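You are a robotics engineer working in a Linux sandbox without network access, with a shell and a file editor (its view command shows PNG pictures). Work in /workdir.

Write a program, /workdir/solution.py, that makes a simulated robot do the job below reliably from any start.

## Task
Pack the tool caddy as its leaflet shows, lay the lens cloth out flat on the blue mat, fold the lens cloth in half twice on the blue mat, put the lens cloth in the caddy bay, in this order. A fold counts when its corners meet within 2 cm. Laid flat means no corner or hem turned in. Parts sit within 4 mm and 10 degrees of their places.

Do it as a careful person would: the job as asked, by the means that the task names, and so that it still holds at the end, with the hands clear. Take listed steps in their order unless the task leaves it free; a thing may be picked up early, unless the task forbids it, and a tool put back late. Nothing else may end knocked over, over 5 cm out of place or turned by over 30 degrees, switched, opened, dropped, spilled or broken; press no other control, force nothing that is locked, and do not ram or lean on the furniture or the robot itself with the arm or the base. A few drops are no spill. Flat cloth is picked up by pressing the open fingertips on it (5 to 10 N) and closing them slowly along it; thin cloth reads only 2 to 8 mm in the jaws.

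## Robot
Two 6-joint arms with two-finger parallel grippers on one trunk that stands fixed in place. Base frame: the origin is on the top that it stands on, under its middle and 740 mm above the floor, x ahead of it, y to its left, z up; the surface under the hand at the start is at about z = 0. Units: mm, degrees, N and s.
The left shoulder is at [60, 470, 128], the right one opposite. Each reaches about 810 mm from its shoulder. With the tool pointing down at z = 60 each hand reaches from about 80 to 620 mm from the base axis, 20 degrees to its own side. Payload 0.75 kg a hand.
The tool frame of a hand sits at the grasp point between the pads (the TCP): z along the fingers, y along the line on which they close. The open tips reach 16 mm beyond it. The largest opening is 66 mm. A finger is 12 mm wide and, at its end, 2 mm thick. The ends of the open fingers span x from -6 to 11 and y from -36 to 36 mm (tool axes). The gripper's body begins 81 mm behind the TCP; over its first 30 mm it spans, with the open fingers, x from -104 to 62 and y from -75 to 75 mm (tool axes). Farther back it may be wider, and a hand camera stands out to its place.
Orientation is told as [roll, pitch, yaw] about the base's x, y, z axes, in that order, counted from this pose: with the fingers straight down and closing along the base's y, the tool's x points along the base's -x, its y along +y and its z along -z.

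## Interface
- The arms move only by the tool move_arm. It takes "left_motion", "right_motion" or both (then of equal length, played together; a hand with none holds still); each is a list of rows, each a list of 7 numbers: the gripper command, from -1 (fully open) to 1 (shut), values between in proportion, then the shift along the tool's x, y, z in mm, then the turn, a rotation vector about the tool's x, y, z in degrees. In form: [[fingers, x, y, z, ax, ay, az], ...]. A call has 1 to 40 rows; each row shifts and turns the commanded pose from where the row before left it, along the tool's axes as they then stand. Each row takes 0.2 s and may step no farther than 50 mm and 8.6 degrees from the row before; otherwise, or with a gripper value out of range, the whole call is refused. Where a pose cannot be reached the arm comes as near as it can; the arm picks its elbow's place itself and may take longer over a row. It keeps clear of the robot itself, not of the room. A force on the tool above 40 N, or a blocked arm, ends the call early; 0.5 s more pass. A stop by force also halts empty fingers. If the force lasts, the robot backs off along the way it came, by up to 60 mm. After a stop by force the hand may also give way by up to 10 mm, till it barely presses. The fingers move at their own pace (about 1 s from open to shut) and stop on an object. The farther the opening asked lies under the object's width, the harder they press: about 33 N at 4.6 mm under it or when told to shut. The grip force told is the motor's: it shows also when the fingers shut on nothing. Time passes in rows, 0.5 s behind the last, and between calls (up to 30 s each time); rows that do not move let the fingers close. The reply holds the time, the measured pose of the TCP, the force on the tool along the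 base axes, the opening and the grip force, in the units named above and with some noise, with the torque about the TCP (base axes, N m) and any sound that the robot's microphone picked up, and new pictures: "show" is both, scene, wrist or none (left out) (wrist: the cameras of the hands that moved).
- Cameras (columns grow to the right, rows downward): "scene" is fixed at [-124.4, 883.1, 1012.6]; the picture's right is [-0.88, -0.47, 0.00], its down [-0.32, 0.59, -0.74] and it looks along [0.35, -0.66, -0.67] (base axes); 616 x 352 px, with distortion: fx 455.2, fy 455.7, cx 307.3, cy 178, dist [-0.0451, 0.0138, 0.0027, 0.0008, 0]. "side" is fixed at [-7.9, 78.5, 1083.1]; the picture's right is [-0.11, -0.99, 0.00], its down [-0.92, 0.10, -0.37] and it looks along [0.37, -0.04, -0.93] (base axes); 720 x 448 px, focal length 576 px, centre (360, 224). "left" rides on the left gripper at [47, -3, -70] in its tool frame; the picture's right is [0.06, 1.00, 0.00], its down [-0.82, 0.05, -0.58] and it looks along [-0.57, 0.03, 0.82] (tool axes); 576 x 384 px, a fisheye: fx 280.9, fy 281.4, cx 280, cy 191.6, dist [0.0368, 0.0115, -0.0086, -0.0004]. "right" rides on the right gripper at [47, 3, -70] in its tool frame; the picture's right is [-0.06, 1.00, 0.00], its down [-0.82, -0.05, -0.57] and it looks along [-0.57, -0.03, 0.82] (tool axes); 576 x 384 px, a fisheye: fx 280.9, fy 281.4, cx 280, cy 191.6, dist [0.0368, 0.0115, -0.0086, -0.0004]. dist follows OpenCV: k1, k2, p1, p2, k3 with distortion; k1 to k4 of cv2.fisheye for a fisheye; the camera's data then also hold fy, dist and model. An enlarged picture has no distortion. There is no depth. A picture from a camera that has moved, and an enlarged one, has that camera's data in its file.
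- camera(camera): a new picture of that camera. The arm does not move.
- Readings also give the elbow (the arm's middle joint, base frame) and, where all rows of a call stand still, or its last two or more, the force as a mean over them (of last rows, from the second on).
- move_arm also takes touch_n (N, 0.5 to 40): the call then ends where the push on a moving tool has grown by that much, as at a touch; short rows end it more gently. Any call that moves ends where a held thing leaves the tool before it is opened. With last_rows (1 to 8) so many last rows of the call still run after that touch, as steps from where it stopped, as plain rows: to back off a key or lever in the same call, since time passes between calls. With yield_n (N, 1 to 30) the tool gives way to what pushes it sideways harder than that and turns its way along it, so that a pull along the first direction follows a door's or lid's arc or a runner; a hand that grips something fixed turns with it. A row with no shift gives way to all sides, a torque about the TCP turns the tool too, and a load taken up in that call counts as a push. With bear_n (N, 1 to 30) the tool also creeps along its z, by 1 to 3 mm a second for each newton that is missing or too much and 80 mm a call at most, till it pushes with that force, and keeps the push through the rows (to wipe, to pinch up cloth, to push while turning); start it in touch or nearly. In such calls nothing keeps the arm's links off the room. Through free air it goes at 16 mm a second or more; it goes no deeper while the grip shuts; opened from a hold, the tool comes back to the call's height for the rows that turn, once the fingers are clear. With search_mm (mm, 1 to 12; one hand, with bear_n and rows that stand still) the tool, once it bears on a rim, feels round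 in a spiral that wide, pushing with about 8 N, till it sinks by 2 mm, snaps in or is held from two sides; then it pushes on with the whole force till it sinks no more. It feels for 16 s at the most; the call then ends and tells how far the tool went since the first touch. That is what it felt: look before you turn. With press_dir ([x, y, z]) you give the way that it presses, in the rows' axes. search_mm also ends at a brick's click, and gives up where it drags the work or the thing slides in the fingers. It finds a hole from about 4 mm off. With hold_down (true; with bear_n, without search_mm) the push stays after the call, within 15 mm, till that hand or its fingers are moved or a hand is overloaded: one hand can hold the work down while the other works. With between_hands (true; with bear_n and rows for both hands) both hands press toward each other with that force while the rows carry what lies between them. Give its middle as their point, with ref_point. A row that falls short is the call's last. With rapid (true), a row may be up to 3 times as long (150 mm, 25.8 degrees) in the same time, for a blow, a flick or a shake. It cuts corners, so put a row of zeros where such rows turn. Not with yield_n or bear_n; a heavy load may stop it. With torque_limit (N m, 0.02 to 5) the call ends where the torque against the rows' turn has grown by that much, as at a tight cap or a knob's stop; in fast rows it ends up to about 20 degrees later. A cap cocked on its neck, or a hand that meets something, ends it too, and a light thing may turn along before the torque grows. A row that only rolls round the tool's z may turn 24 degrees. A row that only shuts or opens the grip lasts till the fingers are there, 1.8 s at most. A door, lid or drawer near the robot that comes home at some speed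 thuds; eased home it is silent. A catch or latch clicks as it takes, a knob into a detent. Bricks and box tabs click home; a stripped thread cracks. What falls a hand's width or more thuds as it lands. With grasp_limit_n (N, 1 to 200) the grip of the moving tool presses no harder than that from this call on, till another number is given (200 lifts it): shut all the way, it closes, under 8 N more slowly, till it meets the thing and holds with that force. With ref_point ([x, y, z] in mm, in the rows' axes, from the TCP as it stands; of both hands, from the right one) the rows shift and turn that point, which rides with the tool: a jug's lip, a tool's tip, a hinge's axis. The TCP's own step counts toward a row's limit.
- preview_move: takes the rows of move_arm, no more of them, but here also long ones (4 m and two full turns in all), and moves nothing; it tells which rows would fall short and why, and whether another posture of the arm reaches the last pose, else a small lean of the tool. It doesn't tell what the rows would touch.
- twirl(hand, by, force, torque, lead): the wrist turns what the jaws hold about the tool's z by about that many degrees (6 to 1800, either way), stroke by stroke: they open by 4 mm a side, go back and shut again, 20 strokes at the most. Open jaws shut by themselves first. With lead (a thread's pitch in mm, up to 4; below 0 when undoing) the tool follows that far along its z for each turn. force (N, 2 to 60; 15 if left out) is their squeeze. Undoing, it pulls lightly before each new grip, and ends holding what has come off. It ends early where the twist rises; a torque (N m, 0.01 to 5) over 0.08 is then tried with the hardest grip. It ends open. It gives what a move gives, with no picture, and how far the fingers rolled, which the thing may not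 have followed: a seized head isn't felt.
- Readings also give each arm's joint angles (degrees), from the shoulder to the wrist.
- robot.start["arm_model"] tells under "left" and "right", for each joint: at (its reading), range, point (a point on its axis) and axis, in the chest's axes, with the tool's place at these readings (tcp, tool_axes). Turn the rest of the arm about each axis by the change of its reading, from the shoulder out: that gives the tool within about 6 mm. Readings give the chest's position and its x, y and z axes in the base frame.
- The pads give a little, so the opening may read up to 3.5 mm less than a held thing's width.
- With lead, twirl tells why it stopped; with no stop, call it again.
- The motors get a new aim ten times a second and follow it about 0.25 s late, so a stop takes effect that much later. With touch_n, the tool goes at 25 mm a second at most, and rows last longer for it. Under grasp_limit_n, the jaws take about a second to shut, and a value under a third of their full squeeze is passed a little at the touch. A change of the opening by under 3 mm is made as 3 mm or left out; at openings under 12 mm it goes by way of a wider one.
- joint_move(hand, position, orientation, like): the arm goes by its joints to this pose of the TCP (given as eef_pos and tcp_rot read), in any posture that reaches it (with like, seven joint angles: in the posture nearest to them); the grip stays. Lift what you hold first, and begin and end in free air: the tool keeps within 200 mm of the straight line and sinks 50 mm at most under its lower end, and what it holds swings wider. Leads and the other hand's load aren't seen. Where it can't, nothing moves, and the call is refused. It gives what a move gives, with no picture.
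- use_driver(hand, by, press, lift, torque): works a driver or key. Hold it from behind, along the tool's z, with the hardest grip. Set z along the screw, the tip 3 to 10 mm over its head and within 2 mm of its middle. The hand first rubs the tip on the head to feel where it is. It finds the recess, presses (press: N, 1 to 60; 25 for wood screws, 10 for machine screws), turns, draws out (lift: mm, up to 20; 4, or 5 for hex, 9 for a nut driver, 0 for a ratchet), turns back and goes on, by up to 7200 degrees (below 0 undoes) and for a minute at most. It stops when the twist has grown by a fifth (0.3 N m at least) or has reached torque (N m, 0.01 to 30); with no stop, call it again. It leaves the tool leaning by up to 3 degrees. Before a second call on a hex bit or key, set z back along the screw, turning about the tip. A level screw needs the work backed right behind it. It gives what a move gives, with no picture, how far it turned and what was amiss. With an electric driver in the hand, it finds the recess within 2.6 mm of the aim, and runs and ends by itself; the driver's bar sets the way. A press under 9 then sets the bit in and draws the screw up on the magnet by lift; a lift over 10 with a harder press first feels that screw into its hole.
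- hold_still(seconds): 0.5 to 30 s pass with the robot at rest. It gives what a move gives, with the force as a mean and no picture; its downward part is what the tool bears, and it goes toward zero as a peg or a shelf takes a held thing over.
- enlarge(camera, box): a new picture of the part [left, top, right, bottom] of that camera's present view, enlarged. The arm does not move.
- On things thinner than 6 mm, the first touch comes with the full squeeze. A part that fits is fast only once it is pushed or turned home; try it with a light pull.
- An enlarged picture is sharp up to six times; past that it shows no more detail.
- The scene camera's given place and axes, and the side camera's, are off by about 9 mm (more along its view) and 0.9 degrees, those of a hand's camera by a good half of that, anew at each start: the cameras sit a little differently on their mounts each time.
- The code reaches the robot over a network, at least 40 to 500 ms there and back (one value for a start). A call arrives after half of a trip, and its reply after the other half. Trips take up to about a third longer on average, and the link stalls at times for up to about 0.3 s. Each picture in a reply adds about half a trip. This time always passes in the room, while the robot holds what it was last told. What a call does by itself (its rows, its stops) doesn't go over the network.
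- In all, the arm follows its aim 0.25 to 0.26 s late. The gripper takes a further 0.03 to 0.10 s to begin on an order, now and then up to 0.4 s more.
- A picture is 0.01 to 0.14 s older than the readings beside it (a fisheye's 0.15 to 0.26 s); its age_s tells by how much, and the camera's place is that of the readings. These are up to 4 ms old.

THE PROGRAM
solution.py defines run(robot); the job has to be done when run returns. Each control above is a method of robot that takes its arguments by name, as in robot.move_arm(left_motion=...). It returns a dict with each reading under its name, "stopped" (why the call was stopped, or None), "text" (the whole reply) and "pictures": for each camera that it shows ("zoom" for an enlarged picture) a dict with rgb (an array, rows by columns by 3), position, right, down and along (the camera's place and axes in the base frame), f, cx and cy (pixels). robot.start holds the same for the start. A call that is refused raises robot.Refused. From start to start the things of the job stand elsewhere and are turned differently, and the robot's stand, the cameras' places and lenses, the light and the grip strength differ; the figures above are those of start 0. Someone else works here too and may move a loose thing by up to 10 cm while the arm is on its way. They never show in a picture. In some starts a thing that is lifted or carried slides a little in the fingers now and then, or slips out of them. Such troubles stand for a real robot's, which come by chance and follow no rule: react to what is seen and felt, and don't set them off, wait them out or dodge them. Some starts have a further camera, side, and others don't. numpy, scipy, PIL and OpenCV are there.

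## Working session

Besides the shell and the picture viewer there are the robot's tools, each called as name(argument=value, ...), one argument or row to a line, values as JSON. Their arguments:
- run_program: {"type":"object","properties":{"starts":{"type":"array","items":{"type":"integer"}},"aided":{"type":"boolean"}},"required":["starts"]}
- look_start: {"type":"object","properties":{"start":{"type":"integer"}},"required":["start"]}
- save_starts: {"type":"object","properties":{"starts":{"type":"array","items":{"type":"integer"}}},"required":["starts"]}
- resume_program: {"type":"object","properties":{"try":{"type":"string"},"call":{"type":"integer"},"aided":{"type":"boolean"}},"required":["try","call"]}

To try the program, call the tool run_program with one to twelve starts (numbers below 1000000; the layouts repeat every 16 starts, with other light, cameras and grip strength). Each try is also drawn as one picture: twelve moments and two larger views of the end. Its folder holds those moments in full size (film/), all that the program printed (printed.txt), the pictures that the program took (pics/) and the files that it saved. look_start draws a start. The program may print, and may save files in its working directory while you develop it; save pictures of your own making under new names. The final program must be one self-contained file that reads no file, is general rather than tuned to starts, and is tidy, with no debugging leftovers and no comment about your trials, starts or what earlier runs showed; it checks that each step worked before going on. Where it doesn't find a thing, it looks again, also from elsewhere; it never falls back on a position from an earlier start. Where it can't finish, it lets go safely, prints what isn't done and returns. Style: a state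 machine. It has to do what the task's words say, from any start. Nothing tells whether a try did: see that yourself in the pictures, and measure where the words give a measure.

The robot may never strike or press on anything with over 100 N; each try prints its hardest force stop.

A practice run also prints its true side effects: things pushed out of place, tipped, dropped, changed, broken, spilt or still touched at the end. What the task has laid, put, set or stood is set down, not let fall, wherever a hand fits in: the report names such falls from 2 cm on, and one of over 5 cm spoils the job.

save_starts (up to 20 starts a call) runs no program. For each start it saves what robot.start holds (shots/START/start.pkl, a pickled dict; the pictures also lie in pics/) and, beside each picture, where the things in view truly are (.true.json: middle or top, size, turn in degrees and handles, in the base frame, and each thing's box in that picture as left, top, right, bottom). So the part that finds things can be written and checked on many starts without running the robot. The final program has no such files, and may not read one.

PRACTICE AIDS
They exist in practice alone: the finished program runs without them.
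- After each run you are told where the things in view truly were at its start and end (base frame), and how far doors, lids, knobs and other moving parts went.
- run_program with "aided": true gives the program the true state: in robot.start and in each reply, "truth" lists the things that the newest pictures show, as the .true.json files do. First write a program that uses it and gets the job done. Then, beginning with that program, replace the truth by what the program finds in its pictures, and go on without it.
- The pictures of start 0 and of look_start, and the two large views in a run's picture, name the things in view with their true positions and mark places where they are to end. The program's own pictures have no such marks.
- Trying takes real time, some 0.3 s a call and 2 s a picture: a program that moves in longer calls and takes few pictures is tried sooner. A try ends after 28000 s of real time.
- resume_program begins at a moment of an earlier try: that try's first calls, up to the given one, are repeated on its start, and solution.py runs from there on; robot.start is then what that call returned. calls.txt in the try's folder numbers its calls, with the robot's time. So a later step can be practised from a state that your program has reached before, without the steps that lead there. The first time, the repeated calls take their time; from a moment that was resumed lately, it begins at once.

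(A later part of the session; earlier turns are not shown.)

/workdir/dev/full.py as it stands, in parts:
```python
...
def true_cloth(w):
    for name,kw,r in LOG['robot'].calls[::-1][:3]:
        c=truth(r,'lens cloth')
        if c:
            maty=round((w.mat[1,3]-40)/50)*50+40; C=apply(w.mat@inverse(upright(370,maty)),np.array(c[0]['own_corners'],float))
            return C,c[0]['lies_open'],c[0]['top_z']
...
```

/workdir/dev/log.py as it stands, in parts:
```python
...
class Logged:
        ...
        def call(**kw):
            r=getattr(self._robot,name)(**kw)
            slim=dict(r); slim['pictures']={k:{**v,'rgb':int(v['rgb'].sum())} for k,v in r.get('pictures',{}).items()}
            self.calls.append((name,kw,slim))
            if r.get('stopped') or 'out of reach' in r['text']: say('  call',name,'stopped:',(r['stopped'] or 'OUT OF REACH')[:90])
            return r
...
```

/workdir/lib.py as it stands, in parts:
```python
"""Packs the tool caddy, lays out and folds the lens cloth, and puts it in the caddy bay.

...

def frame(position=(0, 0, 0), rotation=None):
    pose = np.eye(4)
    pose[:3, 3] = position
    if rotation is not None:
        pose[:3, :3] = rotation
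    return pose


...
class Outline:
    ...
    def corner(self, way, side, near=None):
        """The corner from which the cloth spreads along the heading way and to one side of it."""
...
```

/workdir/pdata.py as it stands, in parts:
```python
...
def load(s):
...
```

```bash
cd /workdir; cat z.py; cat m.py; python3 z.py 3 500 036_start42:344 036_start40:264 036_start35:255 036_start42:334 036_start42:341 036_start42:325:left
```

```text
"""z.py cols size run:call[:cam] ... -> crops round the yellow, tmp/a.png"""
import sys,numpy as np,cv2,pic
cols,size=int(sys.argv[1]),int(sys.argv[2]); T=[]; L={}
for a in sys.argv[3:]:
    run,n,*cam=a.split(':')
    if run not in L: L[run]=pic.load(run)
    for c,p in L[run][1][int(n)-1][2]['pictures'].items():
        if cam and not c.startswith(cam[0]): continue
        im=np.ascontiguousarray(np.asarray(pic.rgb(p))[...,::-1]); h=cv2.cvtColor(im,cv2.COLOR_BGR2HSV)
        m=((h[...,0]>17)&(h[...,0]<36)&(h[...,1]>140)).astype(np.uint8); n,l,st,c=cv2.connectedComponentsWithStats(m); k=1+st[1:,4].argmax()
        x,y,w,hh=st[k,:4]; s=max(w,hh)*1.12
        M=np.array([[size/s,0,size/2-(x+w/2)*size/s],[0,size/s,size/2-(y+hh/2)*size/s]])
        t=cv2.warpAffine(im,M,(size,size),flags=cv2.INTER_CUBIC); g=np.median(im[l==k][:,2]); t=np.clip((t.astype(np.float32)/g-.35)*300,0,255).astype(np.uint8)
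        cv2.putText(t,a.replace('_start','/'),(2,12),0,.45,(255,0,255)); T.append(t)
T+=[T[0]*0]*(-len(T)%cols); cv2.imwrite('tmp/a.png',np.vstack([np.hstack(T[i:i+cols]) for i in range(0,len(T),cols)]))
"""m.py cols width run:call[:cam] ... -> tmp/a.png"""
import sys,pic
L={}; ims=[]; lab=[]
for a in sys.argv[3:]:
    run,n,*cam=a.split(':')
    if run not in L: L[run]=pic.load(run)
    for c,p in L[run][1][int(n)-1][2]['pictures'].items():
        if not cam or c.startswith(cam[0]): ims.append(pic.rgb(p)); lab.append(a.replace('_start','/'))
pic.sheet(ims,'tmp/a.png',int(sys.argv[1]),int(sys.argv[2]),lab)
```

View /workdir/tmp/a.png

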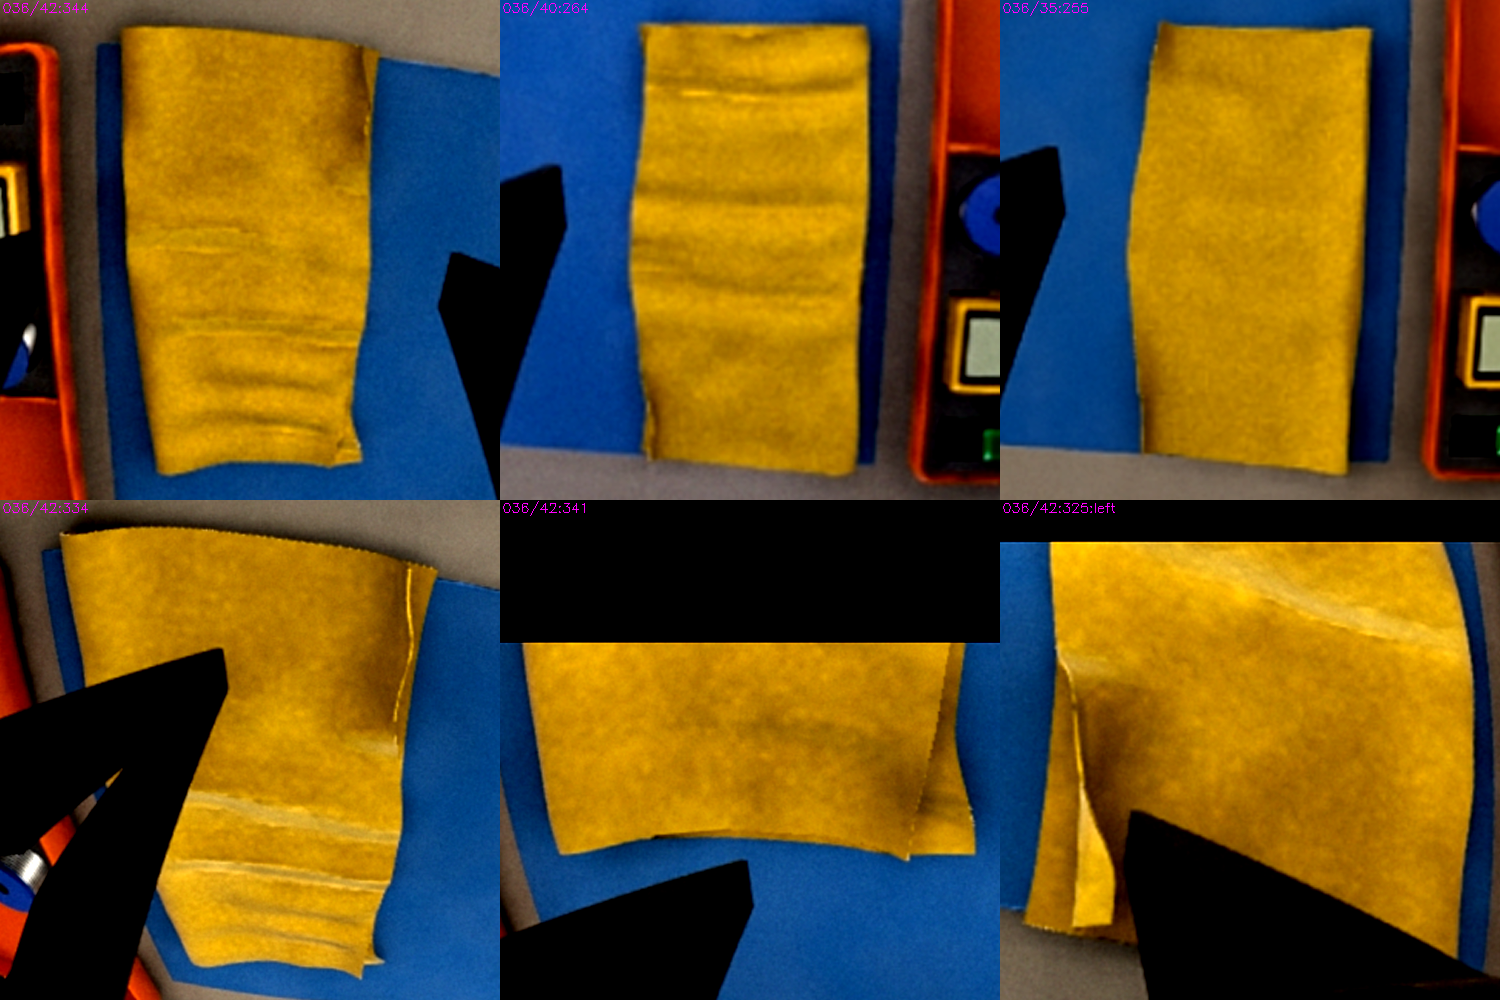

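```bash
cd /workdir; cat > zc.py <<'E'
"""zc.py cols size run:call[:cam]:corner ... -> undistorted crops round a true corner, tmp/a.png"""
import sys,numpy as np,cv2,pic
cols,size=int(sys.argv[1]),int(sys.argv[2]); T=[]; L={}
for a in sys.argv[3:]:
    run,n,cam,k=a.split(':')
    if run not in L: L[run]=pic.load(run)
    r=L[run][1][int(n)-1][2]
    for c,p in r['pictures'].items():
        if cam and not c.startswith(cam): continue
        im=np.ascontiguousarray(np.asarray(pic.rgb(p))[...,::-1])
        t=[t for t in r['truth'] if t['name']=='lens cloth'][0]
        P=np.array(t['own_corners'][int(k)],float)-p['position']; v=np.array([P@p['right'],P@p['down'],P@p['along']])
        th=np.arctan2(np.hypot(*v[:2]),v[2]); d=v[:2]/np.hypot(*v[:2])*th*(1+.037*th*th)*p['f']+(p['cx'],p['cy'])
        s=90*p['f']/np.linalg.norm(v)
        M=np.array([[size/s,0,size/2-d[0]*size/s],[0,size/s,size/2-d[1]*size/s]])
        t=cv2.warpAffine(im,M,(size,size),flags=cv2.INTER_CUBIC); t=np.clip(t*1.25,0,255).astype(np.uint8)
        cv2.putText(t,a.replace('_start','/'),(2,12),0,.45,(255,0,255)); T.append(t)
T+=[T[0]*0]*(-len(T)%cols); cv2.imwrite('tmp/a.png',np.vstack([np.hstack(T[i:i+cols]) for i in range(0,len(T),cols)]))
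E
python3 zc.py 4 380 036_start42:325:l:2 036_start42:329::2 036_start42:334::2 036_start42:336::2 036_start40:243:r:2 036_start40:247::2 036_start40:252::2 036_start40:255::2 036_start40:243:l:3 036_start40:255::3 036_start40:260::3 036_start35:251::3
```

```text
(no output)
```

View /workdir/tmp/a.png

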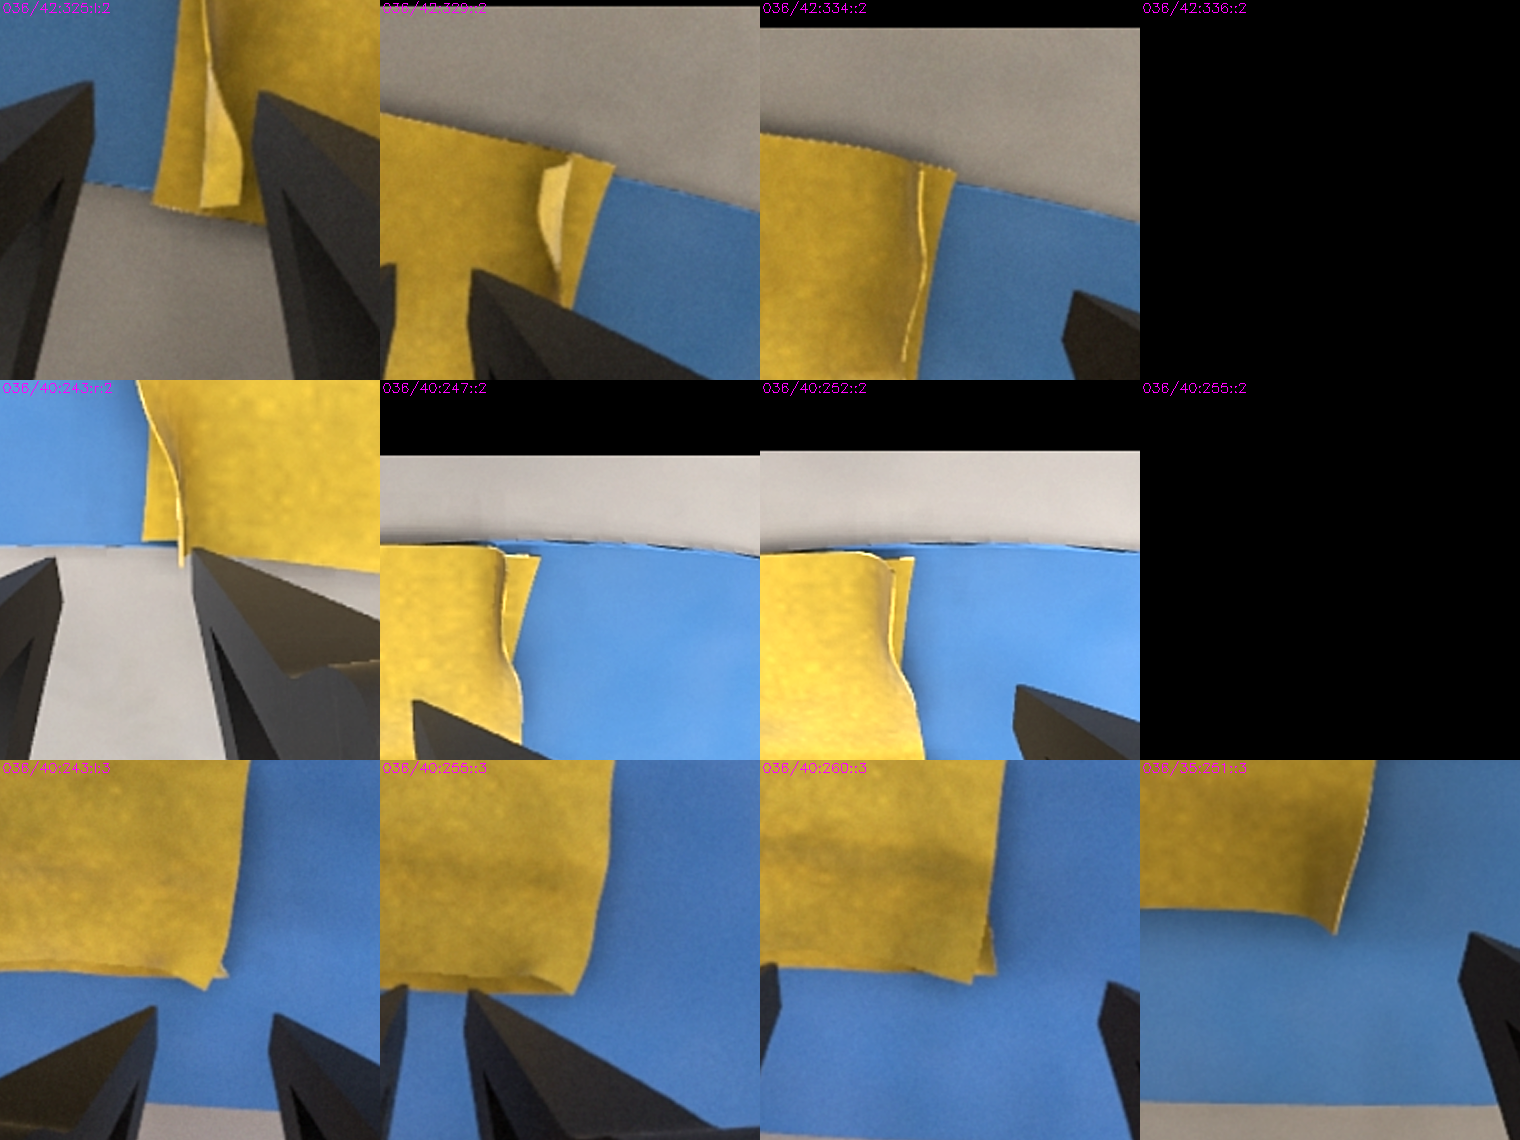

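```bash
cd /workdir; L=""; for s in 32 33 34 35 36 37 38 39 40 41 42 43; do n=$(grep -v why runs/036_start$s/say.txt | awk '/>> fetch/{p=1} p&&/overview/{print substr($1,2,length($1)-2); exit}'); L="$L 036_start$s:$n"; echo -n "$s: "; grep -v why runs/036_start$s/say.txt | awk '/>> fetch/{p=1} />> inspect/{exit} p' | grep -E ">>|pinch|plan None|fitted None" | sed -E 's/^\[[0-9]+\] +//; s/ at [-0-9,]+//g; s/>> //' | tr '\n' ';' | cut -c1-330; echo; done; python3 m.py 4 1800 $L
```

```text
32: fetch;lift;plan None False;plan None False;plan None False;plan None False;plan None False;plan None False;plan None False;plan None False;plan None False;fetch;lift;plan None False;plan None False;plan None False;fitted None G43 aside -70;lift;plan None False;plan None False;plan None False;pinch l G51 o2.3 r G39 o1.6;lay;

33: fetch;lift;plan None False;plan None False;plan None False;pinch l G50 o0.0 r G39 o2.0;pinch l G54 o0.0;pinch l G58 o0.0;lift;plan None False;plan None False;plan None False;plan None False;plan None False;plan None False;plan None False;plan None False;plan None False;fetch;lift;pinch l G42 o2.0 r G40 o7.9;fitted None G45 aside

34: fetch;lift;plan None False;plan None False;plan None False;pinch l G51 o1.8 r G41 o1.8;lay;

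35: fetch;lift;plan None False;plan None False;plan None False;pinch l G50 o1.7 r G43 o1.7;lay;

36: fetch;lift;plan None False;plan None False;plan None False;plan None False;plan None False;plan None False;plan None False;plan None False;plan None False;fetch;lift;plan None False;plan None False;plan None False;pinch l G51 o2.0 r G38 o1.7;lay;

37: fetch;lift;plan None False;plan None False;plan None False;plan None False;plan None False;plan None False;plan None False;plan None False;plan None False;fetch;lift;plan None False;plan None False;plan None False;fitted None G101 aside -12;lift;plan None False;plan None False;plan None False;pinch l G50 o2.9 r G38 o2.2;lay;

38: fetch;lift;plan None False;plan None False;plan None False;fitted None G42 aside -78;lift;plan None False;plan None False;plan None False;plan None False;plan None False;plan None False;plan None False;plan None False;plan None False;fetch;lift;plan None False;plan None False;plan None False;fitted None G41 aside -78;lift;plan N

39: fetch;lift;plan None False;plan None False;plan None False;pinch l G50 o1.6 r G41 o0.0;pinch r G45 o0.0;pinch r G49 o1.6;lay;

40: fetch;lift;plan None False;plan None False;plan None False;plan None False;plan None False;plan None False;plan None False;plan None False;plan None False;fetch;lift;plan None False;plan None False;plan None False;fitted None G101 aside -32;lift;plan None False;plan None False;plan None False;pinch l G51 o2.0 r G39 o2.0;lay;

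41: fetch;lift;plan None False;plan None False;plan None False;plan None False;plan None False;plan None False;plan None False;plan None False;plan None False;fetch;lift;plan None False;plan None False;plan None False;pinch l G50 o1.5 r G40 o1.8;lay;

42: fetch;lift;plan None False;plan None False;plan None False;pinch l G51 o0.0 r G63 o2.0;pinch l G55 o0.0;pinch l G59 o0.0;lift;plan None False;plan None False;plan None False;pinch l G71 o0.0 r G41 o2.3;pinch l G75 o0.0;fitted None G80 aside 15;lift;plan None False;plan None False;plan None False;pinch l G50 o1.7 r G41 o2.0;lay;

43: fetch;lift;plan None False;plan None False;plan None False;plan None False;plan None False;plan None False;plan None False;plan None False;plan None False;fetch;lift;plan None False;plan None False;plan None False;pinch l G50 o2.1 r G89 o1.8;lay;
```

View /workdir/tmp/a.png

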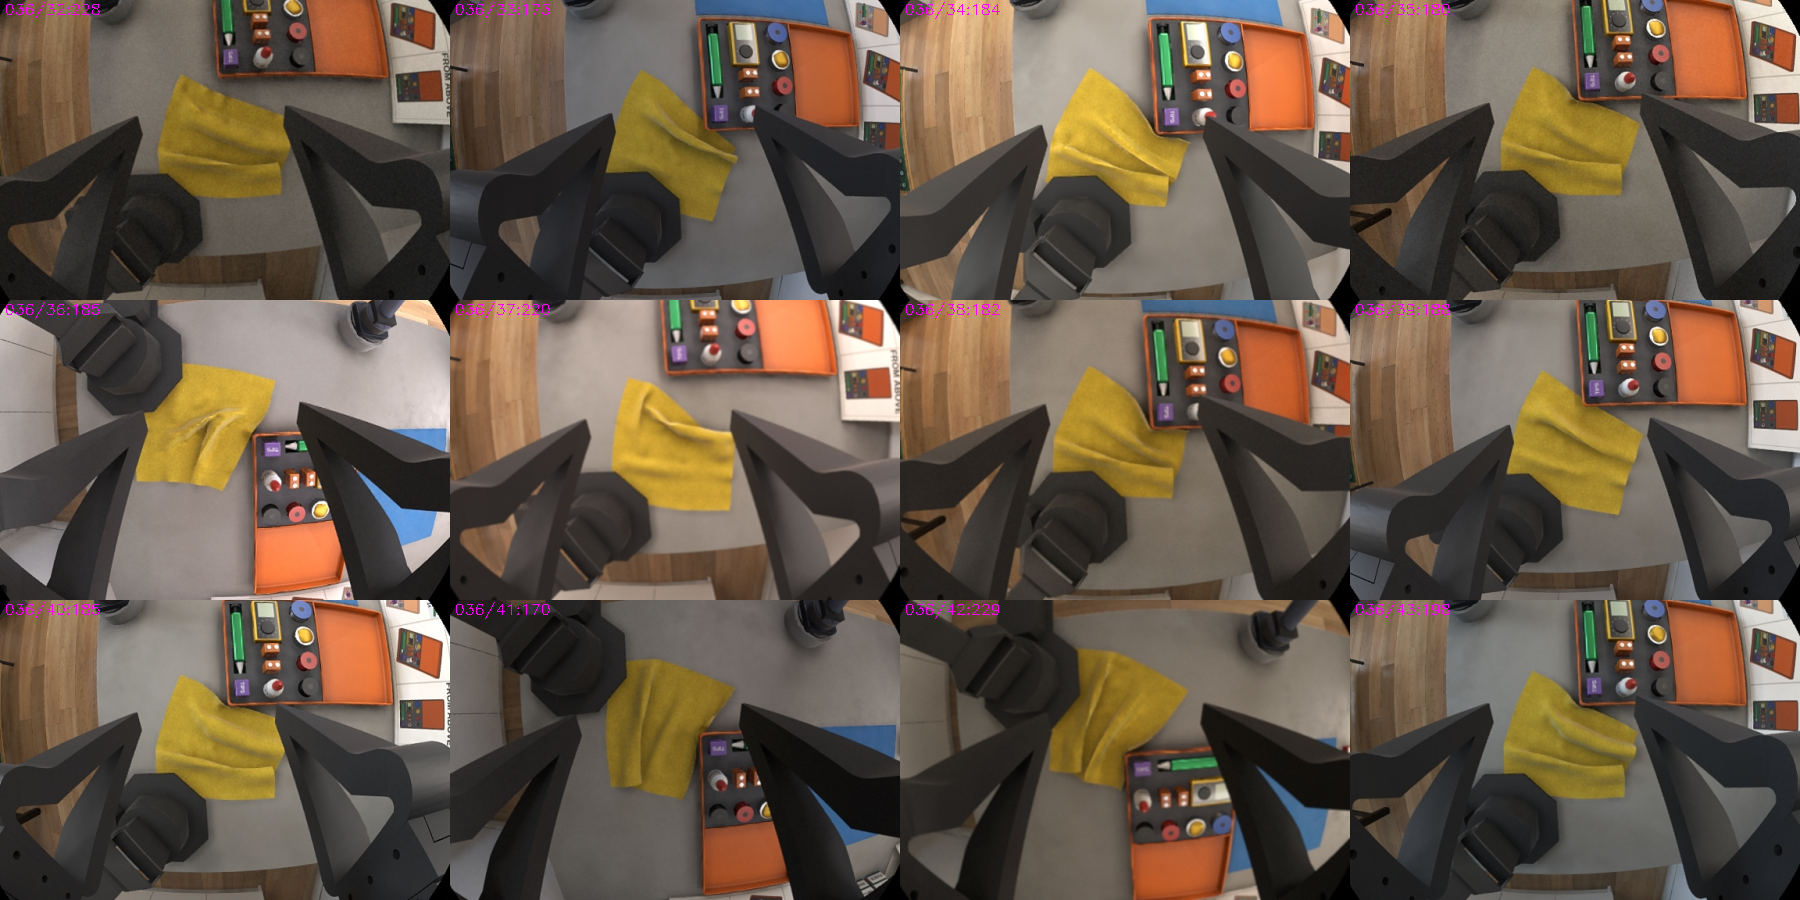

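```bash
cd /workdir; cat pic.py | head -30; cat dev/log.py; cat dryc.py; for s in 32 33 34 35 36 37 39 40 41 42 43; do echo -n "$s: "; grep -v why runs/036_start$s/say.txt | awk '/>> inspect/{p=1} />> fold_once/{exit} p' | grep -E "overview|<< inspect" | sed -E 's/.*area ([0-9.]+) .*open ([0-9.]+) top ([0-9]+)/\1\/\2\/\3/; s/.*lacking ([0-9.]+) .*/L\1 /' | tr -d '\n'; echo; done
```

```text
import sys,glob,pickle,os,cv2,numpy as np
def load(run,rgb=True):
    """start, calls, notes; pictures get 'file' and (lazily) 'rgb'"""
    d=run if os.path.isdir(run) else 'runs/'+run
    st,calls,notes=pickle.load(open(d+'/log.pkl','rb'))
    files={}
    for f in sorted(glob.glob(d+'/pics/*.png'),key=lambda f:int(os.path.basename(f).split('_')[0])):
        n,cam=os.path.basename(f)[:-4].split('_',1); files.setdefault(cam,[]).append(f)
    need={}
    for c in calls:
        for cam,p in c[2]['pictures'].items(): need.setdefault(cam,[]).append(p)
    for cam,ps in need.items():
        for p,f in zip(ps,files[cam][-len(ps):]): p['file']=f
    return st,calls,notes
def rgb(p):
    if not isinstance(p['rgb'],np.ndarray): p['rgb']=cv2.imread(p['file'])[...,::-1].copy()
    return p['rgb']
def sheet(ims,out,cols,width,labels=None):
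    cell=width//cols; rs=[cv2.resize(i,(cell,int(i.shape[0]*cell/i.shape[1])),interpolation=cv2.INTER_AREA if cell<i.shape[1] else cv2.INTER_CUBIC) for i in ims]
    rows=[]
    for k in range(0,len(rs),cols):
        h=max(i.shape[0] for i in rs[k:k+cols]); row=np.zeros((h,cell*cols,3),np.uint8)
        for j,i in enumerate(rs[k:k+cols]):
            row[:i.shape[0],j*cell:(j+1)*cell]=i
            if labels: cv2.putText(row,str(labels[k+j]),(j*cell+4,14),0,0.5,(255,0,255),1)
        rows.append(row)
    cv2.imwrite(out,np.vstack(rows)[...,::-1])
if __name__=='__main__':   # pic.py run cols width sel...   sel: N | A-B | cam:A-B
    out='tmp/a.png'
    if os.path.exists(out): os.remove(out)
import pickle, time, base64, traceback
LOG={}
def say(*a):
    if 'f' not in LOG: LOG['f']=open('say.txt','w')
    print('[%d]'%len(LOG['robot'].calls),*a,file=LOG['f'],flush=True)
class Logged:
    def __init__(self, robot):
        self._robot=robot; self.start=robot.start; self.Refused=robot.Refused; self.calls=[]; self.notes=[]
    def __getattr__(self, name):
        def call(**kw):
            r=getattr(self._robot,name)(**kw)
            slim=dict(r); slim['pictures']={k:{**v,'rgb':int(v['rgb'].sum())} for k,v in r.get('pictures',{}).items()}
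            self.calls.append((name,kw,slim))
            if r.get('stopped') or 'out of reach' in r['text']: say('  call',name,'stopped:',(r['stopped'] or 'OUT OF REACH')[:90])
            return r
        return call
    def note(self,*a): self.notes.append((len(self.calls),)+a)
    def save(self):
        pickle.dump((dict(self.start),self.calls,self.notes),open('log.pkl','wb'))
def snapshot(body):
    return dict(room=(body.right_edge,), cal=body.calibration.__dict__, arms={a.side:(a.aim,a.grip,a.friction.__dict__) for a in (body.left,body.right)})
def restore(robot,snap):
    body=Workplace.__new__(Workplace); body.robot=robot; body.reply=robot.start
    body.calibration=Calibration.__new__(Calibration); body.calibration.__dict__.update(snap['cal'])
    body.left,body.right=(Arm(robot,body.calibration,s) for s in ('left','right'))
    for a in (body.left,body.right):
        a.aim,a.grip,f=snap['arms'][a.side]; a.friction.__dict__.update(f); a.lost=False
    body.locator=Locator(body.calibration)
    body.backdrop=[s.placed(body.caddy) for s in (LEAFLET,WALL)]; body.right_edge=body.caddy[1,3]-470
    return body
def snap(body,tag=''):
    body.robot.note('snap',pickle.dumps(snapshot(body))); pass
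def begin(robot):
    if 'SNAP' in globals(): return restore(robot,pickle.loads(base64.b64decode(SNAP)))
    w=Workplace(robot); w.get_ready(); snap(w); return w
def shot(w,box=None,cam='side'):
    r=w.robot.enlarge(camera=cam,box=box) if box else w.robot.camera(camera=cam)
    c=truth(r,'lens cloth')
    if c: print(' [%d]'%len(w.robot.calls),' '.join('%d,%d,%d'%tuple(p) for p in c[0]['own_corners']),c[0]['lies_open'],int(c[0]['top_z']))
    return c[0] if c else None
def truth(reply,name):
    return [t for t in (reply.get('truth') or []) if t['name']==name]
def run(robot):
    np.set_printoptions(suppress=True,precision=2,linewidth=200)
    robot=LOG['robot']=Logged(robot)
    try: trial(robot)
    except Exception: say(traceback.format_exc()); print(traceback.format_exc()[-300:])
    finally: robot.save()
"""dry run of the cloth states with a scripted outline"""
from fake import *
import fake,os,time
def room(w):
    w.backdrop=[s.placed(w.caddy) for s in (S.LEAFLET,S.WALL)]; w.right_edge=w.caddy[1,3]-470; return w
S.begin=lambda robot:room(fake.begin(robot)); S.Logged.save=lambda s:0; S.FROM=os.environ.get('FROM','find'); S.Locator.mat=lambda *a:None
class Flat:
    def __init__(self,poly):
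        self.camera=frame((300,0,1e5)); im=np.zeros((2000,2000),np.float32); cv2.fillPoly(im,[np.round(np.array(poly)[:,:2]+1000).astype(np.int32)],1); self.colours={'yellow':im}
    def shows(self,p): return np.ones(len(p),bool)
    def project(self,p): return p[:,:2]+1000
def box(x0,x1,y0,y1): return [(x0,y0),(x1,y0),(x1,y1),(x0,y1)]
def trace(c,pictures,middle,reach,height,cell=1.25):
    import inspect
    names=[f.function for f in inspect.stack()]; m=c.place.mat[1,3]; x=370+c.NEAR_HEM
    C=[t for t in c.place.robot.start['truth'] if t['name']=='lens cloth'][0]['own_corners']
    if 'find' in names or 'fetch' in names and 'take' not in names and c.right.tip[1]<-300 and not getattr(c,'slid',0): poly=C
    elif 'fetch' in names or 'lift' in names and c.tries['lift']==1: c.slid=1; x0={90:126,140:161,190:164}[round(m)]; poly=apply(upright(x0,-183,-55),level([(0,0),(240,0),(240,-150),(0,-200)],0))
    elif 'inspect' in names or 'lift' in names or 'fold_once' in names and 'take' in names or 'smooth' in names: poly=box(x,x+240,m+c.RIGHT_HEM,m+c.RIGHT_HEM+240)
    elif 'fold_once' in names: poly=box(x,x+240,m-200,m+c.FOLDED_HEM)
    elif 'check_first_fold' in names or 'fold_twice' in names: poly=box(x,x+242,m+c.FOLDED_HEM-119,m+c.FOLDED_HEM)
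    elif 'check_bay' in names: poly=box(420,540,m-340,m-220)
    else: poly=box(x,x+120,m+c.FOLDED_HEM-119,m+c.FOLDED_HEM)
    if 'fetch' in names: c.slid=1
    return S.Outline([Flat(poly)],middle,reach,height,(),cell)
S.Cloth.trace=trace
fetch=S.Cloth.fetch
def fetch2(c): c.slid=1; return fetch(c)
fetch2.__name__='fetch'; S.Cloth.fetch=fetch2
for s in map(int,sys.argv[1:]):
    print('=====',s); S.LOG['f']=open(f'tmp/dry{s}.txt','w'); S.run(Fake(s))
32: 0.929/0.90/24L28.3 0.923/0.89/19L31.9 0.976/0.94/25L20.9 0.981/0.94/18L15.7 0.975/0.94/16L19.5 0.975/0.94/17L22.3 0.983/0.94/19L24.2 0.977/0.94/20L26.1 
33: 0.718/0.70/23L106.2 0.741/0.66/28L83.7 0.731/0.60/30L71.3 0.655/0.55/35L67.4 0.660/0.55/35L66.6 0.647/0.55/35L68.2 0.644/0.55/35L66.8 0.649/0.55/35L67.6 
34: 0.924/0.90/24L40.0 0.920/0.89/21L37.4 0.945/0.91/25L27.6 0.919/0.88/24L31.6 1.123/0.87/21L43.8 1.108/0.88/21L42.6 1.110/0.88/21L42.9 1.108/0.88/21L43.0 
35: 0.963/0.93/22L22.1 0.993/0.97/13L13.8 1.017/0.99/9L7.2 
36: 0.946/0.93/25L26.4 0.880/0.86/25L35.8 0.821/0.79/28L49.6 0.867/0.82/27L41.9 1.128/0.87/25L33.0 0.982/0.79/19L53.0 1.033/0.79/19L46.1 1.027/0.79/19L50.9 
37: 0.822/0.74/24L92.3 0.844/0.74/26L94.7 0.848/0.70/47L90.4 0.803/0.65/50L79.6 0.754/0.61/45L68.5 0.737/0.60/45L58.4 0.715/0.59/43L53.1 0.717/0.59/43L49.7 
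39: 0.893/0.86/32L45.8 0.916/0.89/34L36.8 0.949/0.92/30L26.5 0.938/0.91/24L25.7 0.918/0.89/23L28.3 1.008/0.94/23L22.1 0.956/0.89/19L28.8 0.933/0.89/21L27.8 
40: 0.991/0.95/15L14.8 1.007/0.97/14L9.9 
41: 0.995/0.96/12L10.0 
42: 0.991/0.94/14L10.3 
43: 0.751/0.72/28L93.4 0.867/0.75/23L72.2 0.826/0.71/25L84.6 0.871/0.74/28L61.5 0.949/0.82/28L70.3 0.927/0.79/24L48.4 0.881/0.76/24L59.9 0.878/0.76/24L60.7 
```

```bash
cd /workdir; for s in 32 33 34 35 36 37 38 39 40 41 42 43; do echo "$s:"; grep -v why runs/036_start$s/say.txt | awk '/>> fetch/{p=1} />> inspect/{exit} p' | grep -E "overview|plan 0 .*'l'.*'r'|OUT OF" | sed -E 's/^\[[0-9]+\] +//; s/overview area [0-9.]+ in view [0-9.]+ \| true//; s/ open.*//; s/plan 0//; s/ +call move_arm stopped: OUT OF REACH/OOR/; s/call move_arm stopped: OUT OF REACH/OOR/' | tr -d "'[]" | head -6 | tr '\n' '|' | cut -c1-330; echo; done
```

```text
32:
 146,-181,1 84,-406,4 324,-425,3 351,-280,4| 153,-170,1 77,-389,4 316,-422,4 341,-264,4| (l, 1, 36), (r, -1, 4)| 154,-169,1 77,-389,4 316,-422,4 342,-265,4| (l, 1, 36), (r, -1, 0)| (l, 1, 0), (r, -1, 28)|

33:
 101,-171,1 3,-385,4 228,-477,5 275,-330,4| (l, 1, 36), (r, -1, 12)|OOR|OOR|OOR|OOR|

34:
 107,-167,1 2,-377,4 235,-439,2 282,-315,20| (l, 1, 36), (r, -1, 12)| (l, 1, 4), (r, -1, 8)|

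35:
 134,-173,1 50,-391,4 288,-429,3 330,-292,5| (l, 1, 40), (r, -1, 0)| (l, 1, 0), (r, -1, 16)|

36:
 115,-193,1 57,-421,4 293,-474,5 320,-304,4| 139,-168,1 44,-384,4 271,-475,5 319,-302,4| (l, 1, 36), (r, -1, 0)| (l, 1, 0), (r, -1, 16)|

37:
 141,-188,1 87,-417,4 325,-459,5 318,-335,1| 150,-170,1 74,-393,4 310,-453,5 309,-318,1| (l, 1, 40), (r, -1, -16)| 149,-169,1 74,-393,4 310,-453,5 309,-318,1| (l, 1, 40), (r, -1, 0)| (l, 1, 0), (r, -1, 28)|

38:
 111,-168,1 21,-383,4 257,-430,4 289,-299,21| (l, 1, 36), (r, -1, 4)|OOR| 111,-169,1 21,-383,4 256,-430,4 289,-298,20| 110,-170,1 20,-382,4 256,-430,4 288,-298,20| (l, 1, 36), (r, -1, 4)|

39:
 144,-169,1 52,-384,4 281,-463,5 333,-302,4| (l, 1, 36), (r, -1, 0)| (l, 1, 0), (r, -1, 16)|

40:
 129,-181,1 61,-405,4 302,-433,4 331,-285,4| 139,-173,1 56,-391,4 296,-431,4 325,-271,4| (l, 1, 36), (r, -1, 0)| 140,-173,1 56,-391,4 296,-431,4 325,-271,4| (l, 1, 36), (r, -1, 16)| (l, 1, 0), (r, -1, 16)|

41:
 132,-172,11 62,-392,4 301,-417,3 336,-280,5| 131,-176,1 60,-388,4 301,-417,3 329,-275,4| (l, 1, 40), (r, -1, 8)| (l, 1, 0), (r, -1, 16)|

42:
 101,-166,1 1,-379,4 234,-442,3 279,-304,16| (l, 1, 36), (r, -1, 24)|OOR|OOR|OOR|OOR|

43:
 132,-178,1 55,-397,4 295,-432,4 326,-306,4| 138,-172,1 52,-388,4 291,-430,4 321,-279,4| (l, 1, 36), (r, -1, 0)| (l, 1, 8), (r, -1, 4)|
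```

```bash
cd /workdir
cat src/f_workplace.py; cat fake.py; sed -n 1,75p src/b_vision.py; grep why runs/036_start41/say.txt | tail -12 | cut -c1-200
```

```text
# ---------------------------------------------------------------- getting ready

# The leaflet's stand and the wall, in the axes of the caddy, which stands in front of them.
WALL = block((382, 500), (-900, 1200), (0, 900), 500)
LEAFLET = Solid(np.vstack([grid((196, 390), (-192, 235), (0,)), grid((348, 390), (-192, 235), (258,))]), 500)
ARM_FOOT = [Solid(np.vstack([ring(radius, 0, 16), ring(radius, height, 16)]), 500)
            for radius, height in ((106, 12), (72, 230))]
CADDY = block(*zip(-CADDY_HALF, CADDY_HALF), (0, RIM_TOP), 500)
ROUND_BAY = [block(xs, ys, (0, RIM_TOP), 500) for xs, ys in (((-178, 7), (-106, 106)), ((173, 178), (-106, 106)),
                                                             ((7, 173), (101, 106)), ((7, 173), (-106, -101)))]


class Workplace(Body):
    """The robot at its table: it finds caddy and mat there, and calibrates its arms by them."""

    TRAVEL = 130.0          # the tool passes over everything on the table at this height
    CADDY_VIEWS = ((260, 100, -10, 10), (260, -20, -10, -10), (260, 60, 5, -15), (220, 140, -25, 0),
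                   (220, -60, -20, 0), (200, 10, -25, 15))
    MAT_VIEWS = ((380, -40, -20, 0), (330, -100, -15, 10), (330, 20, -15, -10), (300, -60, 0, -15),
                 (300, -140, -25, 0))

    def __init__(self, robot):
        super().__init__(robot)
        self.locator = Locator(self.calibration)
        self.backdrop, self.right_edge = [], None

    @property
    def caddy(self):
        return self.calibration.place("caddy")

    @property
    def mat(self):
        return self.calibration.place("mat")

    @property
    def furniture(self):
        """The backdrop and the feet of the arms."""
        return self.backdrop + [solid.placed(frame(arm.shoulder * (1, 1, 0)))
                                for arm in (self.left, self.right) for solid in ARM_FOOT]

    def travel(self, arm, pose, look=False, pace=40.0, height=TRAVEL):
        """Swings the hand to a pose, over the things on the table."""
        ends = [raised(end, max(0.0, height - end[2, 3])) for end in (arm.pose, pose)]
        swing = max(arm.routes(*ends, pace),
                    key=lambda route: min(25, *(clearance(apply(tool, HAND_POINTS), self.backdrop) for tool in route)))
        path = arm.line(arm.pose, ends[0], pace / 2) + swing
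        return self.follow({arm: path + arm.line(ends[1], pose, pace / 2)}, look)

    def park(self, arm):
        self.travel(arm, hand_pose(arm.shoulder * (1, 0.92, 0) + (240, 0, 210), 0))

    def make_room(self, arm, point):
        """Takes the other hand out of the way of one that is to work at a point."""
        other = self.left if arm is self.right else self.right
        if abs(other.tip[1] - point[1]) < 300:
            self.travel(other, hand_pose((260, point[1] + np.sign(other.shoulder[1]) * 340, 190), 0))

    def view(self, arm, pose):
        self.travel(arm, pose, look=True, height=min(self.TRAVEL, max(pose[2, 3], arm.pose[2, 3])))
        return self.look(arm)

    def views(self, arm, poses):
        """Pictures from those of the poses that the arm reaches."""
        return (self.view(arm, pose) for pose in poses if arm.reaches(pose))

    def calibrate_right(self):
        arm = self.right
        sweep = [gaze((330, y, 20), 400, yaw, -15) for y, yaw in ((-140, 50), (-20, 70), (-330, 15), (-140, 100))]
        if not any(self.locator.find_caddy(picture) for picture in self.views(arm, sweep)):
            raise Failed("the caddy was not found")
        pockets = apply(self.caddy, (-85, 0, 20))
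        fits = [self.locator.caddy(picture)
                for picture in self.views(arm, [gaze(pockets, *view) for view in self.CADDY_VIEWS])]
        sweep = [gaze((370, y, 0), 420, yaw, -5) for y, yaw in ((140, 70), (200, 90), (40, 50))]
        if not any(self.locator.find_mat(picture) for picture in self.views(arm, sweep)):
            raise Failed("the mat was not found")
        for picture in self.views(arm, [gaze(self.mat[:3, 3], 330, 50, -10)]):
            self.locator.mat(picture)
        if sum(map(bool, fits)) < 3 or not self.find_fingers(arm):
            raise Failed("the right arm could not be calibrated")

    def calibrate_left(self):
        poses = [gaze(self.mat[:3, 3], *view) for view in self.MAT_VIEWS]
        fits = [self.locator.mat(picture) for picture in self.views(self.left, poses)]
        if sum(map(bool, fits)) < 3 or not self.find_fingers(self.left):
            raise Failed("the left arm could not be calibrated")

    def find_fingers(self, arm):
        """Looks at the fingers against the mat."""
        bearing = heading(self.mat[:3, 3] - arm.shoulder)
        spot = self.mat[:3, 3] - about_z(bearing) @ (60, 0, 0)
        poses = [gaze(spot, 200, bearing, ahead, slant=34) for ahead in range(0, 31, 5)]
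        pose = next(filter(arm.reaches, poses), poses[-1])
        fits = []
        for width in (24, WIDEST):
            arm.set_opening(width)
            self.travel(arm, pose, height=pose[2, 3])
            self.wait(arm, 4, look=True)
            fits.append(self.locator.fingers(self.look(arm)))
        return any(fits)

    def get_ready(self):
        self.park(self.left)
        self.calibrate_right()
        self.backdrop = [solid.placed(self.caddy) for solid in (LEAFLET, WALL)]
        self.right_edge = self.caddy[1, 3] - 470
        self.park(self.right)
        self.calibrate_left()
        self.park(self.left)
"""kinematic stand-in for dry runs of solution.py (catches exceptions, checks plans)"""
import pickle,sys,numpy as np,lay
import solution as S
from solution import *
class Refused(Exception): pass
class Fake:
    Refused=Refused
    def __init__(self,s):
        self.start=pickle.load(open(f'shots/{s}/start.pkl','rb')); self.things=lay.things(s); self.start['truth']=self.things; self.t=0; self.n=0
        self.cmd={a:read_pose(self.start,a) for a in('left','right')}; self.g={'left':-1,'right':-1}
    def reply(self,show=()):
        r=dict(stopped=None,text='',time_s=self.t,truth=self.things,pictures={c:self.start['pictures'][c] for c in show})
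        for a,P in self.cmd.items():
            pen=max(0,2-apply(P,TIP)[2]); P=raised(P,pen); k=min(5.0,3.5e5/np.sum((P[:2,3]-(60,470 if a=='left' else -470))**2))
            r[a+'_eef_pos']=P[:3,3].tolist(); r[a+'_tcp_rot']=Rotation.from_matrix(P[:3,:3]@POINTING_DOWN).as_euler('xyz',degrees=True).tolist()
            r[a+'_force']=[0,0,pen*k+3*(pen>0)]; r[a+'_grip_width']=max(1.8,33*(1-self.g[a])); r[a+'_grip_force']=0
        return r
    def move_arm(self,show=None,**k):
        ms={a:k[a+'_motion'] for a in self.cmd if a+'_motion' in k}; self.n+=1
        for a,rows in ms.items():
            assert 0<len(rows)<=40
            for r in rows:
                assert np.linalg.norm(r[1:4])<=50 and np.linalg.norm(r[4:])<=8.6 and abs(r[0])<=1,r
                self.cmd[a]=self.cmd[a]@step(r[1:]); self.g[a]=r[0]
        self.t+=0.2*len(rows)+0.8; return self.reply(ms if show else ())
    def joint_move(self,hand,position,orientation):
        self.cmd[hand]=frame(position,Rotation.from_euler('xyz',orientation,degrees=True).as_matrix()@POINTING_DOWN); return self.reply()
    def enlarge(self,**k): return self.reply()
def begin(robot):
    Friction.BASE=Friction.BASE*0; Friction.PER_LOAD=Friction.PER_LOAD*0
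    w=S.Workplace(robot); w.calibration.state[:]=0; y=[t for t in robot.start['truth'] if t['name']=='blue mat'][0]['top'][1]
    w.calibration.put('mat',upright(370,y)); w.calibration.put('caddy',upright(392,y-280))
    for a in (w.left,w.right): a.lost=False
    return w


# ---------------------------------------------------------------- pictures

HUES = {"red": (338, 369), "orange": (9, 34), "yellow": (37, 68), "green": (90, 178),
        "blue": (195, 243), "purple": (250, 300)}


def sample(image, pixels):
    """Bilinear values of an image at an array of (column, row) places."""
    pixels = np.asarray(pixels, np.float32)
    flat = pixels.reshape(-1, 2)
    width = 1024
    flat = np.vstack([flat, np.zeros((width - len(flat) % width, 2), np.float32)])
    values = cv2.remap(image, flat.reshape(-1, width, 2), None, cv2.INTER_LINEAR,
                       borderMode=cv2.BORDER_REPLICATE)
    values = values.reshape((-1,) + image.shape[2:])[:pixels.size // 2]
    return values.reshape(pixels.shape[:-1] + image.shape[2:])


def ramp(values, low, high):
    return np.clip((values - low) / (high - low), 0, 1).astype(np.float32)


class Picture:
    """A hand camera's picture with the hand's state when it was taken."""

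    def __init__(self, data, side, joints, opening, tool, camera):
        self.side, self.joints, self.opening = side, joints, opening
        self.tool, self.camera = tool, camera
        self.focal = np.array([data["f"], data.get("fy", data["f"])])
        self.centre = np.array([data["cx"], data["cy"]])
        self.bend = np.r_[np.asarray(data["dist"], float)[3::-1], 1.0]
        self.size = np.array(data["rgb"].shape[1::-1])
        self.rgb = self._balanced(cv2.GaussianBlur(data["rgb"].astype(np.float32), (0, 0), 0.7))
        self.contrast = 16 * np.sqrt(self.rgb)
        self.hue, self.saturation, self.value = cv2.split(cv2.cvtColor(self.rgb, cv2.COLOR_RGB2HSV))

    @staticmethod
    def _balanced(rgb):
        """Takes out the colour cast, so that the grey top comes out grey."""
        pixels = rgb[::4, ::4].reshape(-1, 3) + 1
        pixels = pixels[(pixels.min(1) > 45) & (pixels.max(1) < 240)]
        gain = np.ones(3, np.float32)
        for limit in (0.3, 0.15):
            shown = pixels * gain
            grey = pixels[shown.min(1) > (1 - limit) * shown.max(1)]
            if len(grey) > 200:
                gain = 1 / np.median(grey / grey.mean(1, keepdims=True), axis=0)
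        return rgb * gain

    @cached_property
    def colours(self):
        """How surely each pixel has each colour, from 0 to 1."""
        vivid = ramp(self.saturation, 0.18, 0.32) * ramp(self.value, 18, 34)
        maps = {name: vivid * ramp((high - low) / 2 - np.abs(wrap(self.hue - (low + high) / 2)), -2, 2)
                for name, (low, high) in HUES.items()}
        maps["plain"] = 1 - ramp(self.saturation, 0.28, 0.42) * ramp(self.value, 18, 34)
        shade = self.value / self._ground(1 - vivid)
        maps["dark"] = ramp(shade, 0.76, 0.58) * maps["plain"]
        maps["light"] = ramp(shade, 1.05, 1.3) * maps["plain"]
        return maps

    def _ground(self, grey):
        """Brightness that the bare top has about each pixel."""
        value, grey = self.value[::4, ::4], grey[::4, ::4]
        ground = np.quantile(value[grey >= np.median(grey)], 0.65)
        for _ in range(4):
            weight = 1e-3 + grey * (value > 0.72 * ground) * (value < 1.3 * ground)
            ground = blurred(weight * value, 8) / blurred(weight, 8)
        return cv2.resize(ground + 1, self.value.shape[::-1])

    def pixels(self, local):
        """Pixels of points given in the camera's axes."""
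        radius = np.hypot(local[..., 0], local[..., 1]) + 1e-9
[202]   why left 1 room -36..40 -40..40 -40..40 -40..40 -40..40 -40..40 -40..40 -40..40 -40..40 -40..40 -40..40
[202]   why left -1 room -36..40 -40..40 -40..40 -40..40 -40..40 -40..40 -40..40 -40..40 -40..40 -40..40 -40..40
[202]   why pts 231,1,2 230,20,2 231,1,47 231,10,55 235,-78,90 224,19,85 224,51,64 224,89,30 224,109,11 224,121,11 224,127,15 224,127,45
[202]   why right 1 -36..-16 -36..-16 -40..-20 -40..24 -40..40 -40..32 -40..28 -40..20 -32..16 -32..4 -32..0 -40..0
[202]   why right -1 16..40 20..40 20..40 -24..40 -40..40 -32..40 -28..40 -20..40 -12..40 -4..40 0..40 4..40
[202]   why pts 439,23,2 438,41,2 439,23,47 439,31,55 443,-77,90 433,18,85 433,50,64 433,88,30 433,108,11 433,120,11 433,126,15 433,126,45
[202]   why right 1 room -36..40 -40..40 -40..40 -40..40 -40..40 -40..40 -40..40 -40..40 -40..40 -40..40 -40..40
[202]   why right -1 room -36..40 -40..40 -40..40 -40..40 -40..40 -40..40 -40..40 -40..40 -40..40 -40..40 -40..40
[202]   why pts 231,1,2 230,20,2 231,1,47 231,10,55 235,-78,90 224,19,85 224,51,64 224,89,30 224,109,11 224,121,11 224,127,15 224,127,45
[202]   why left 1 -36..-8 -36..-4 -40..-12 -40..40 -40..12 -40..32 -40..40 -40..40 -40..40 -40..40 -40..40 -40..40
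[202]   why left -1 8..40 8..40 12..40 -40..40 -8..40 -28..40 -40..40 -40..40 -40..40 -40..40 -40..40 -40..40
[202]   why pts 439,23,2 438,41,2 439,23,47 439,31,55 443,-77,90 433,18,85 433,50,64 433,88,30 433,108,11 433,120,11 433,126,15 433,126,45
```

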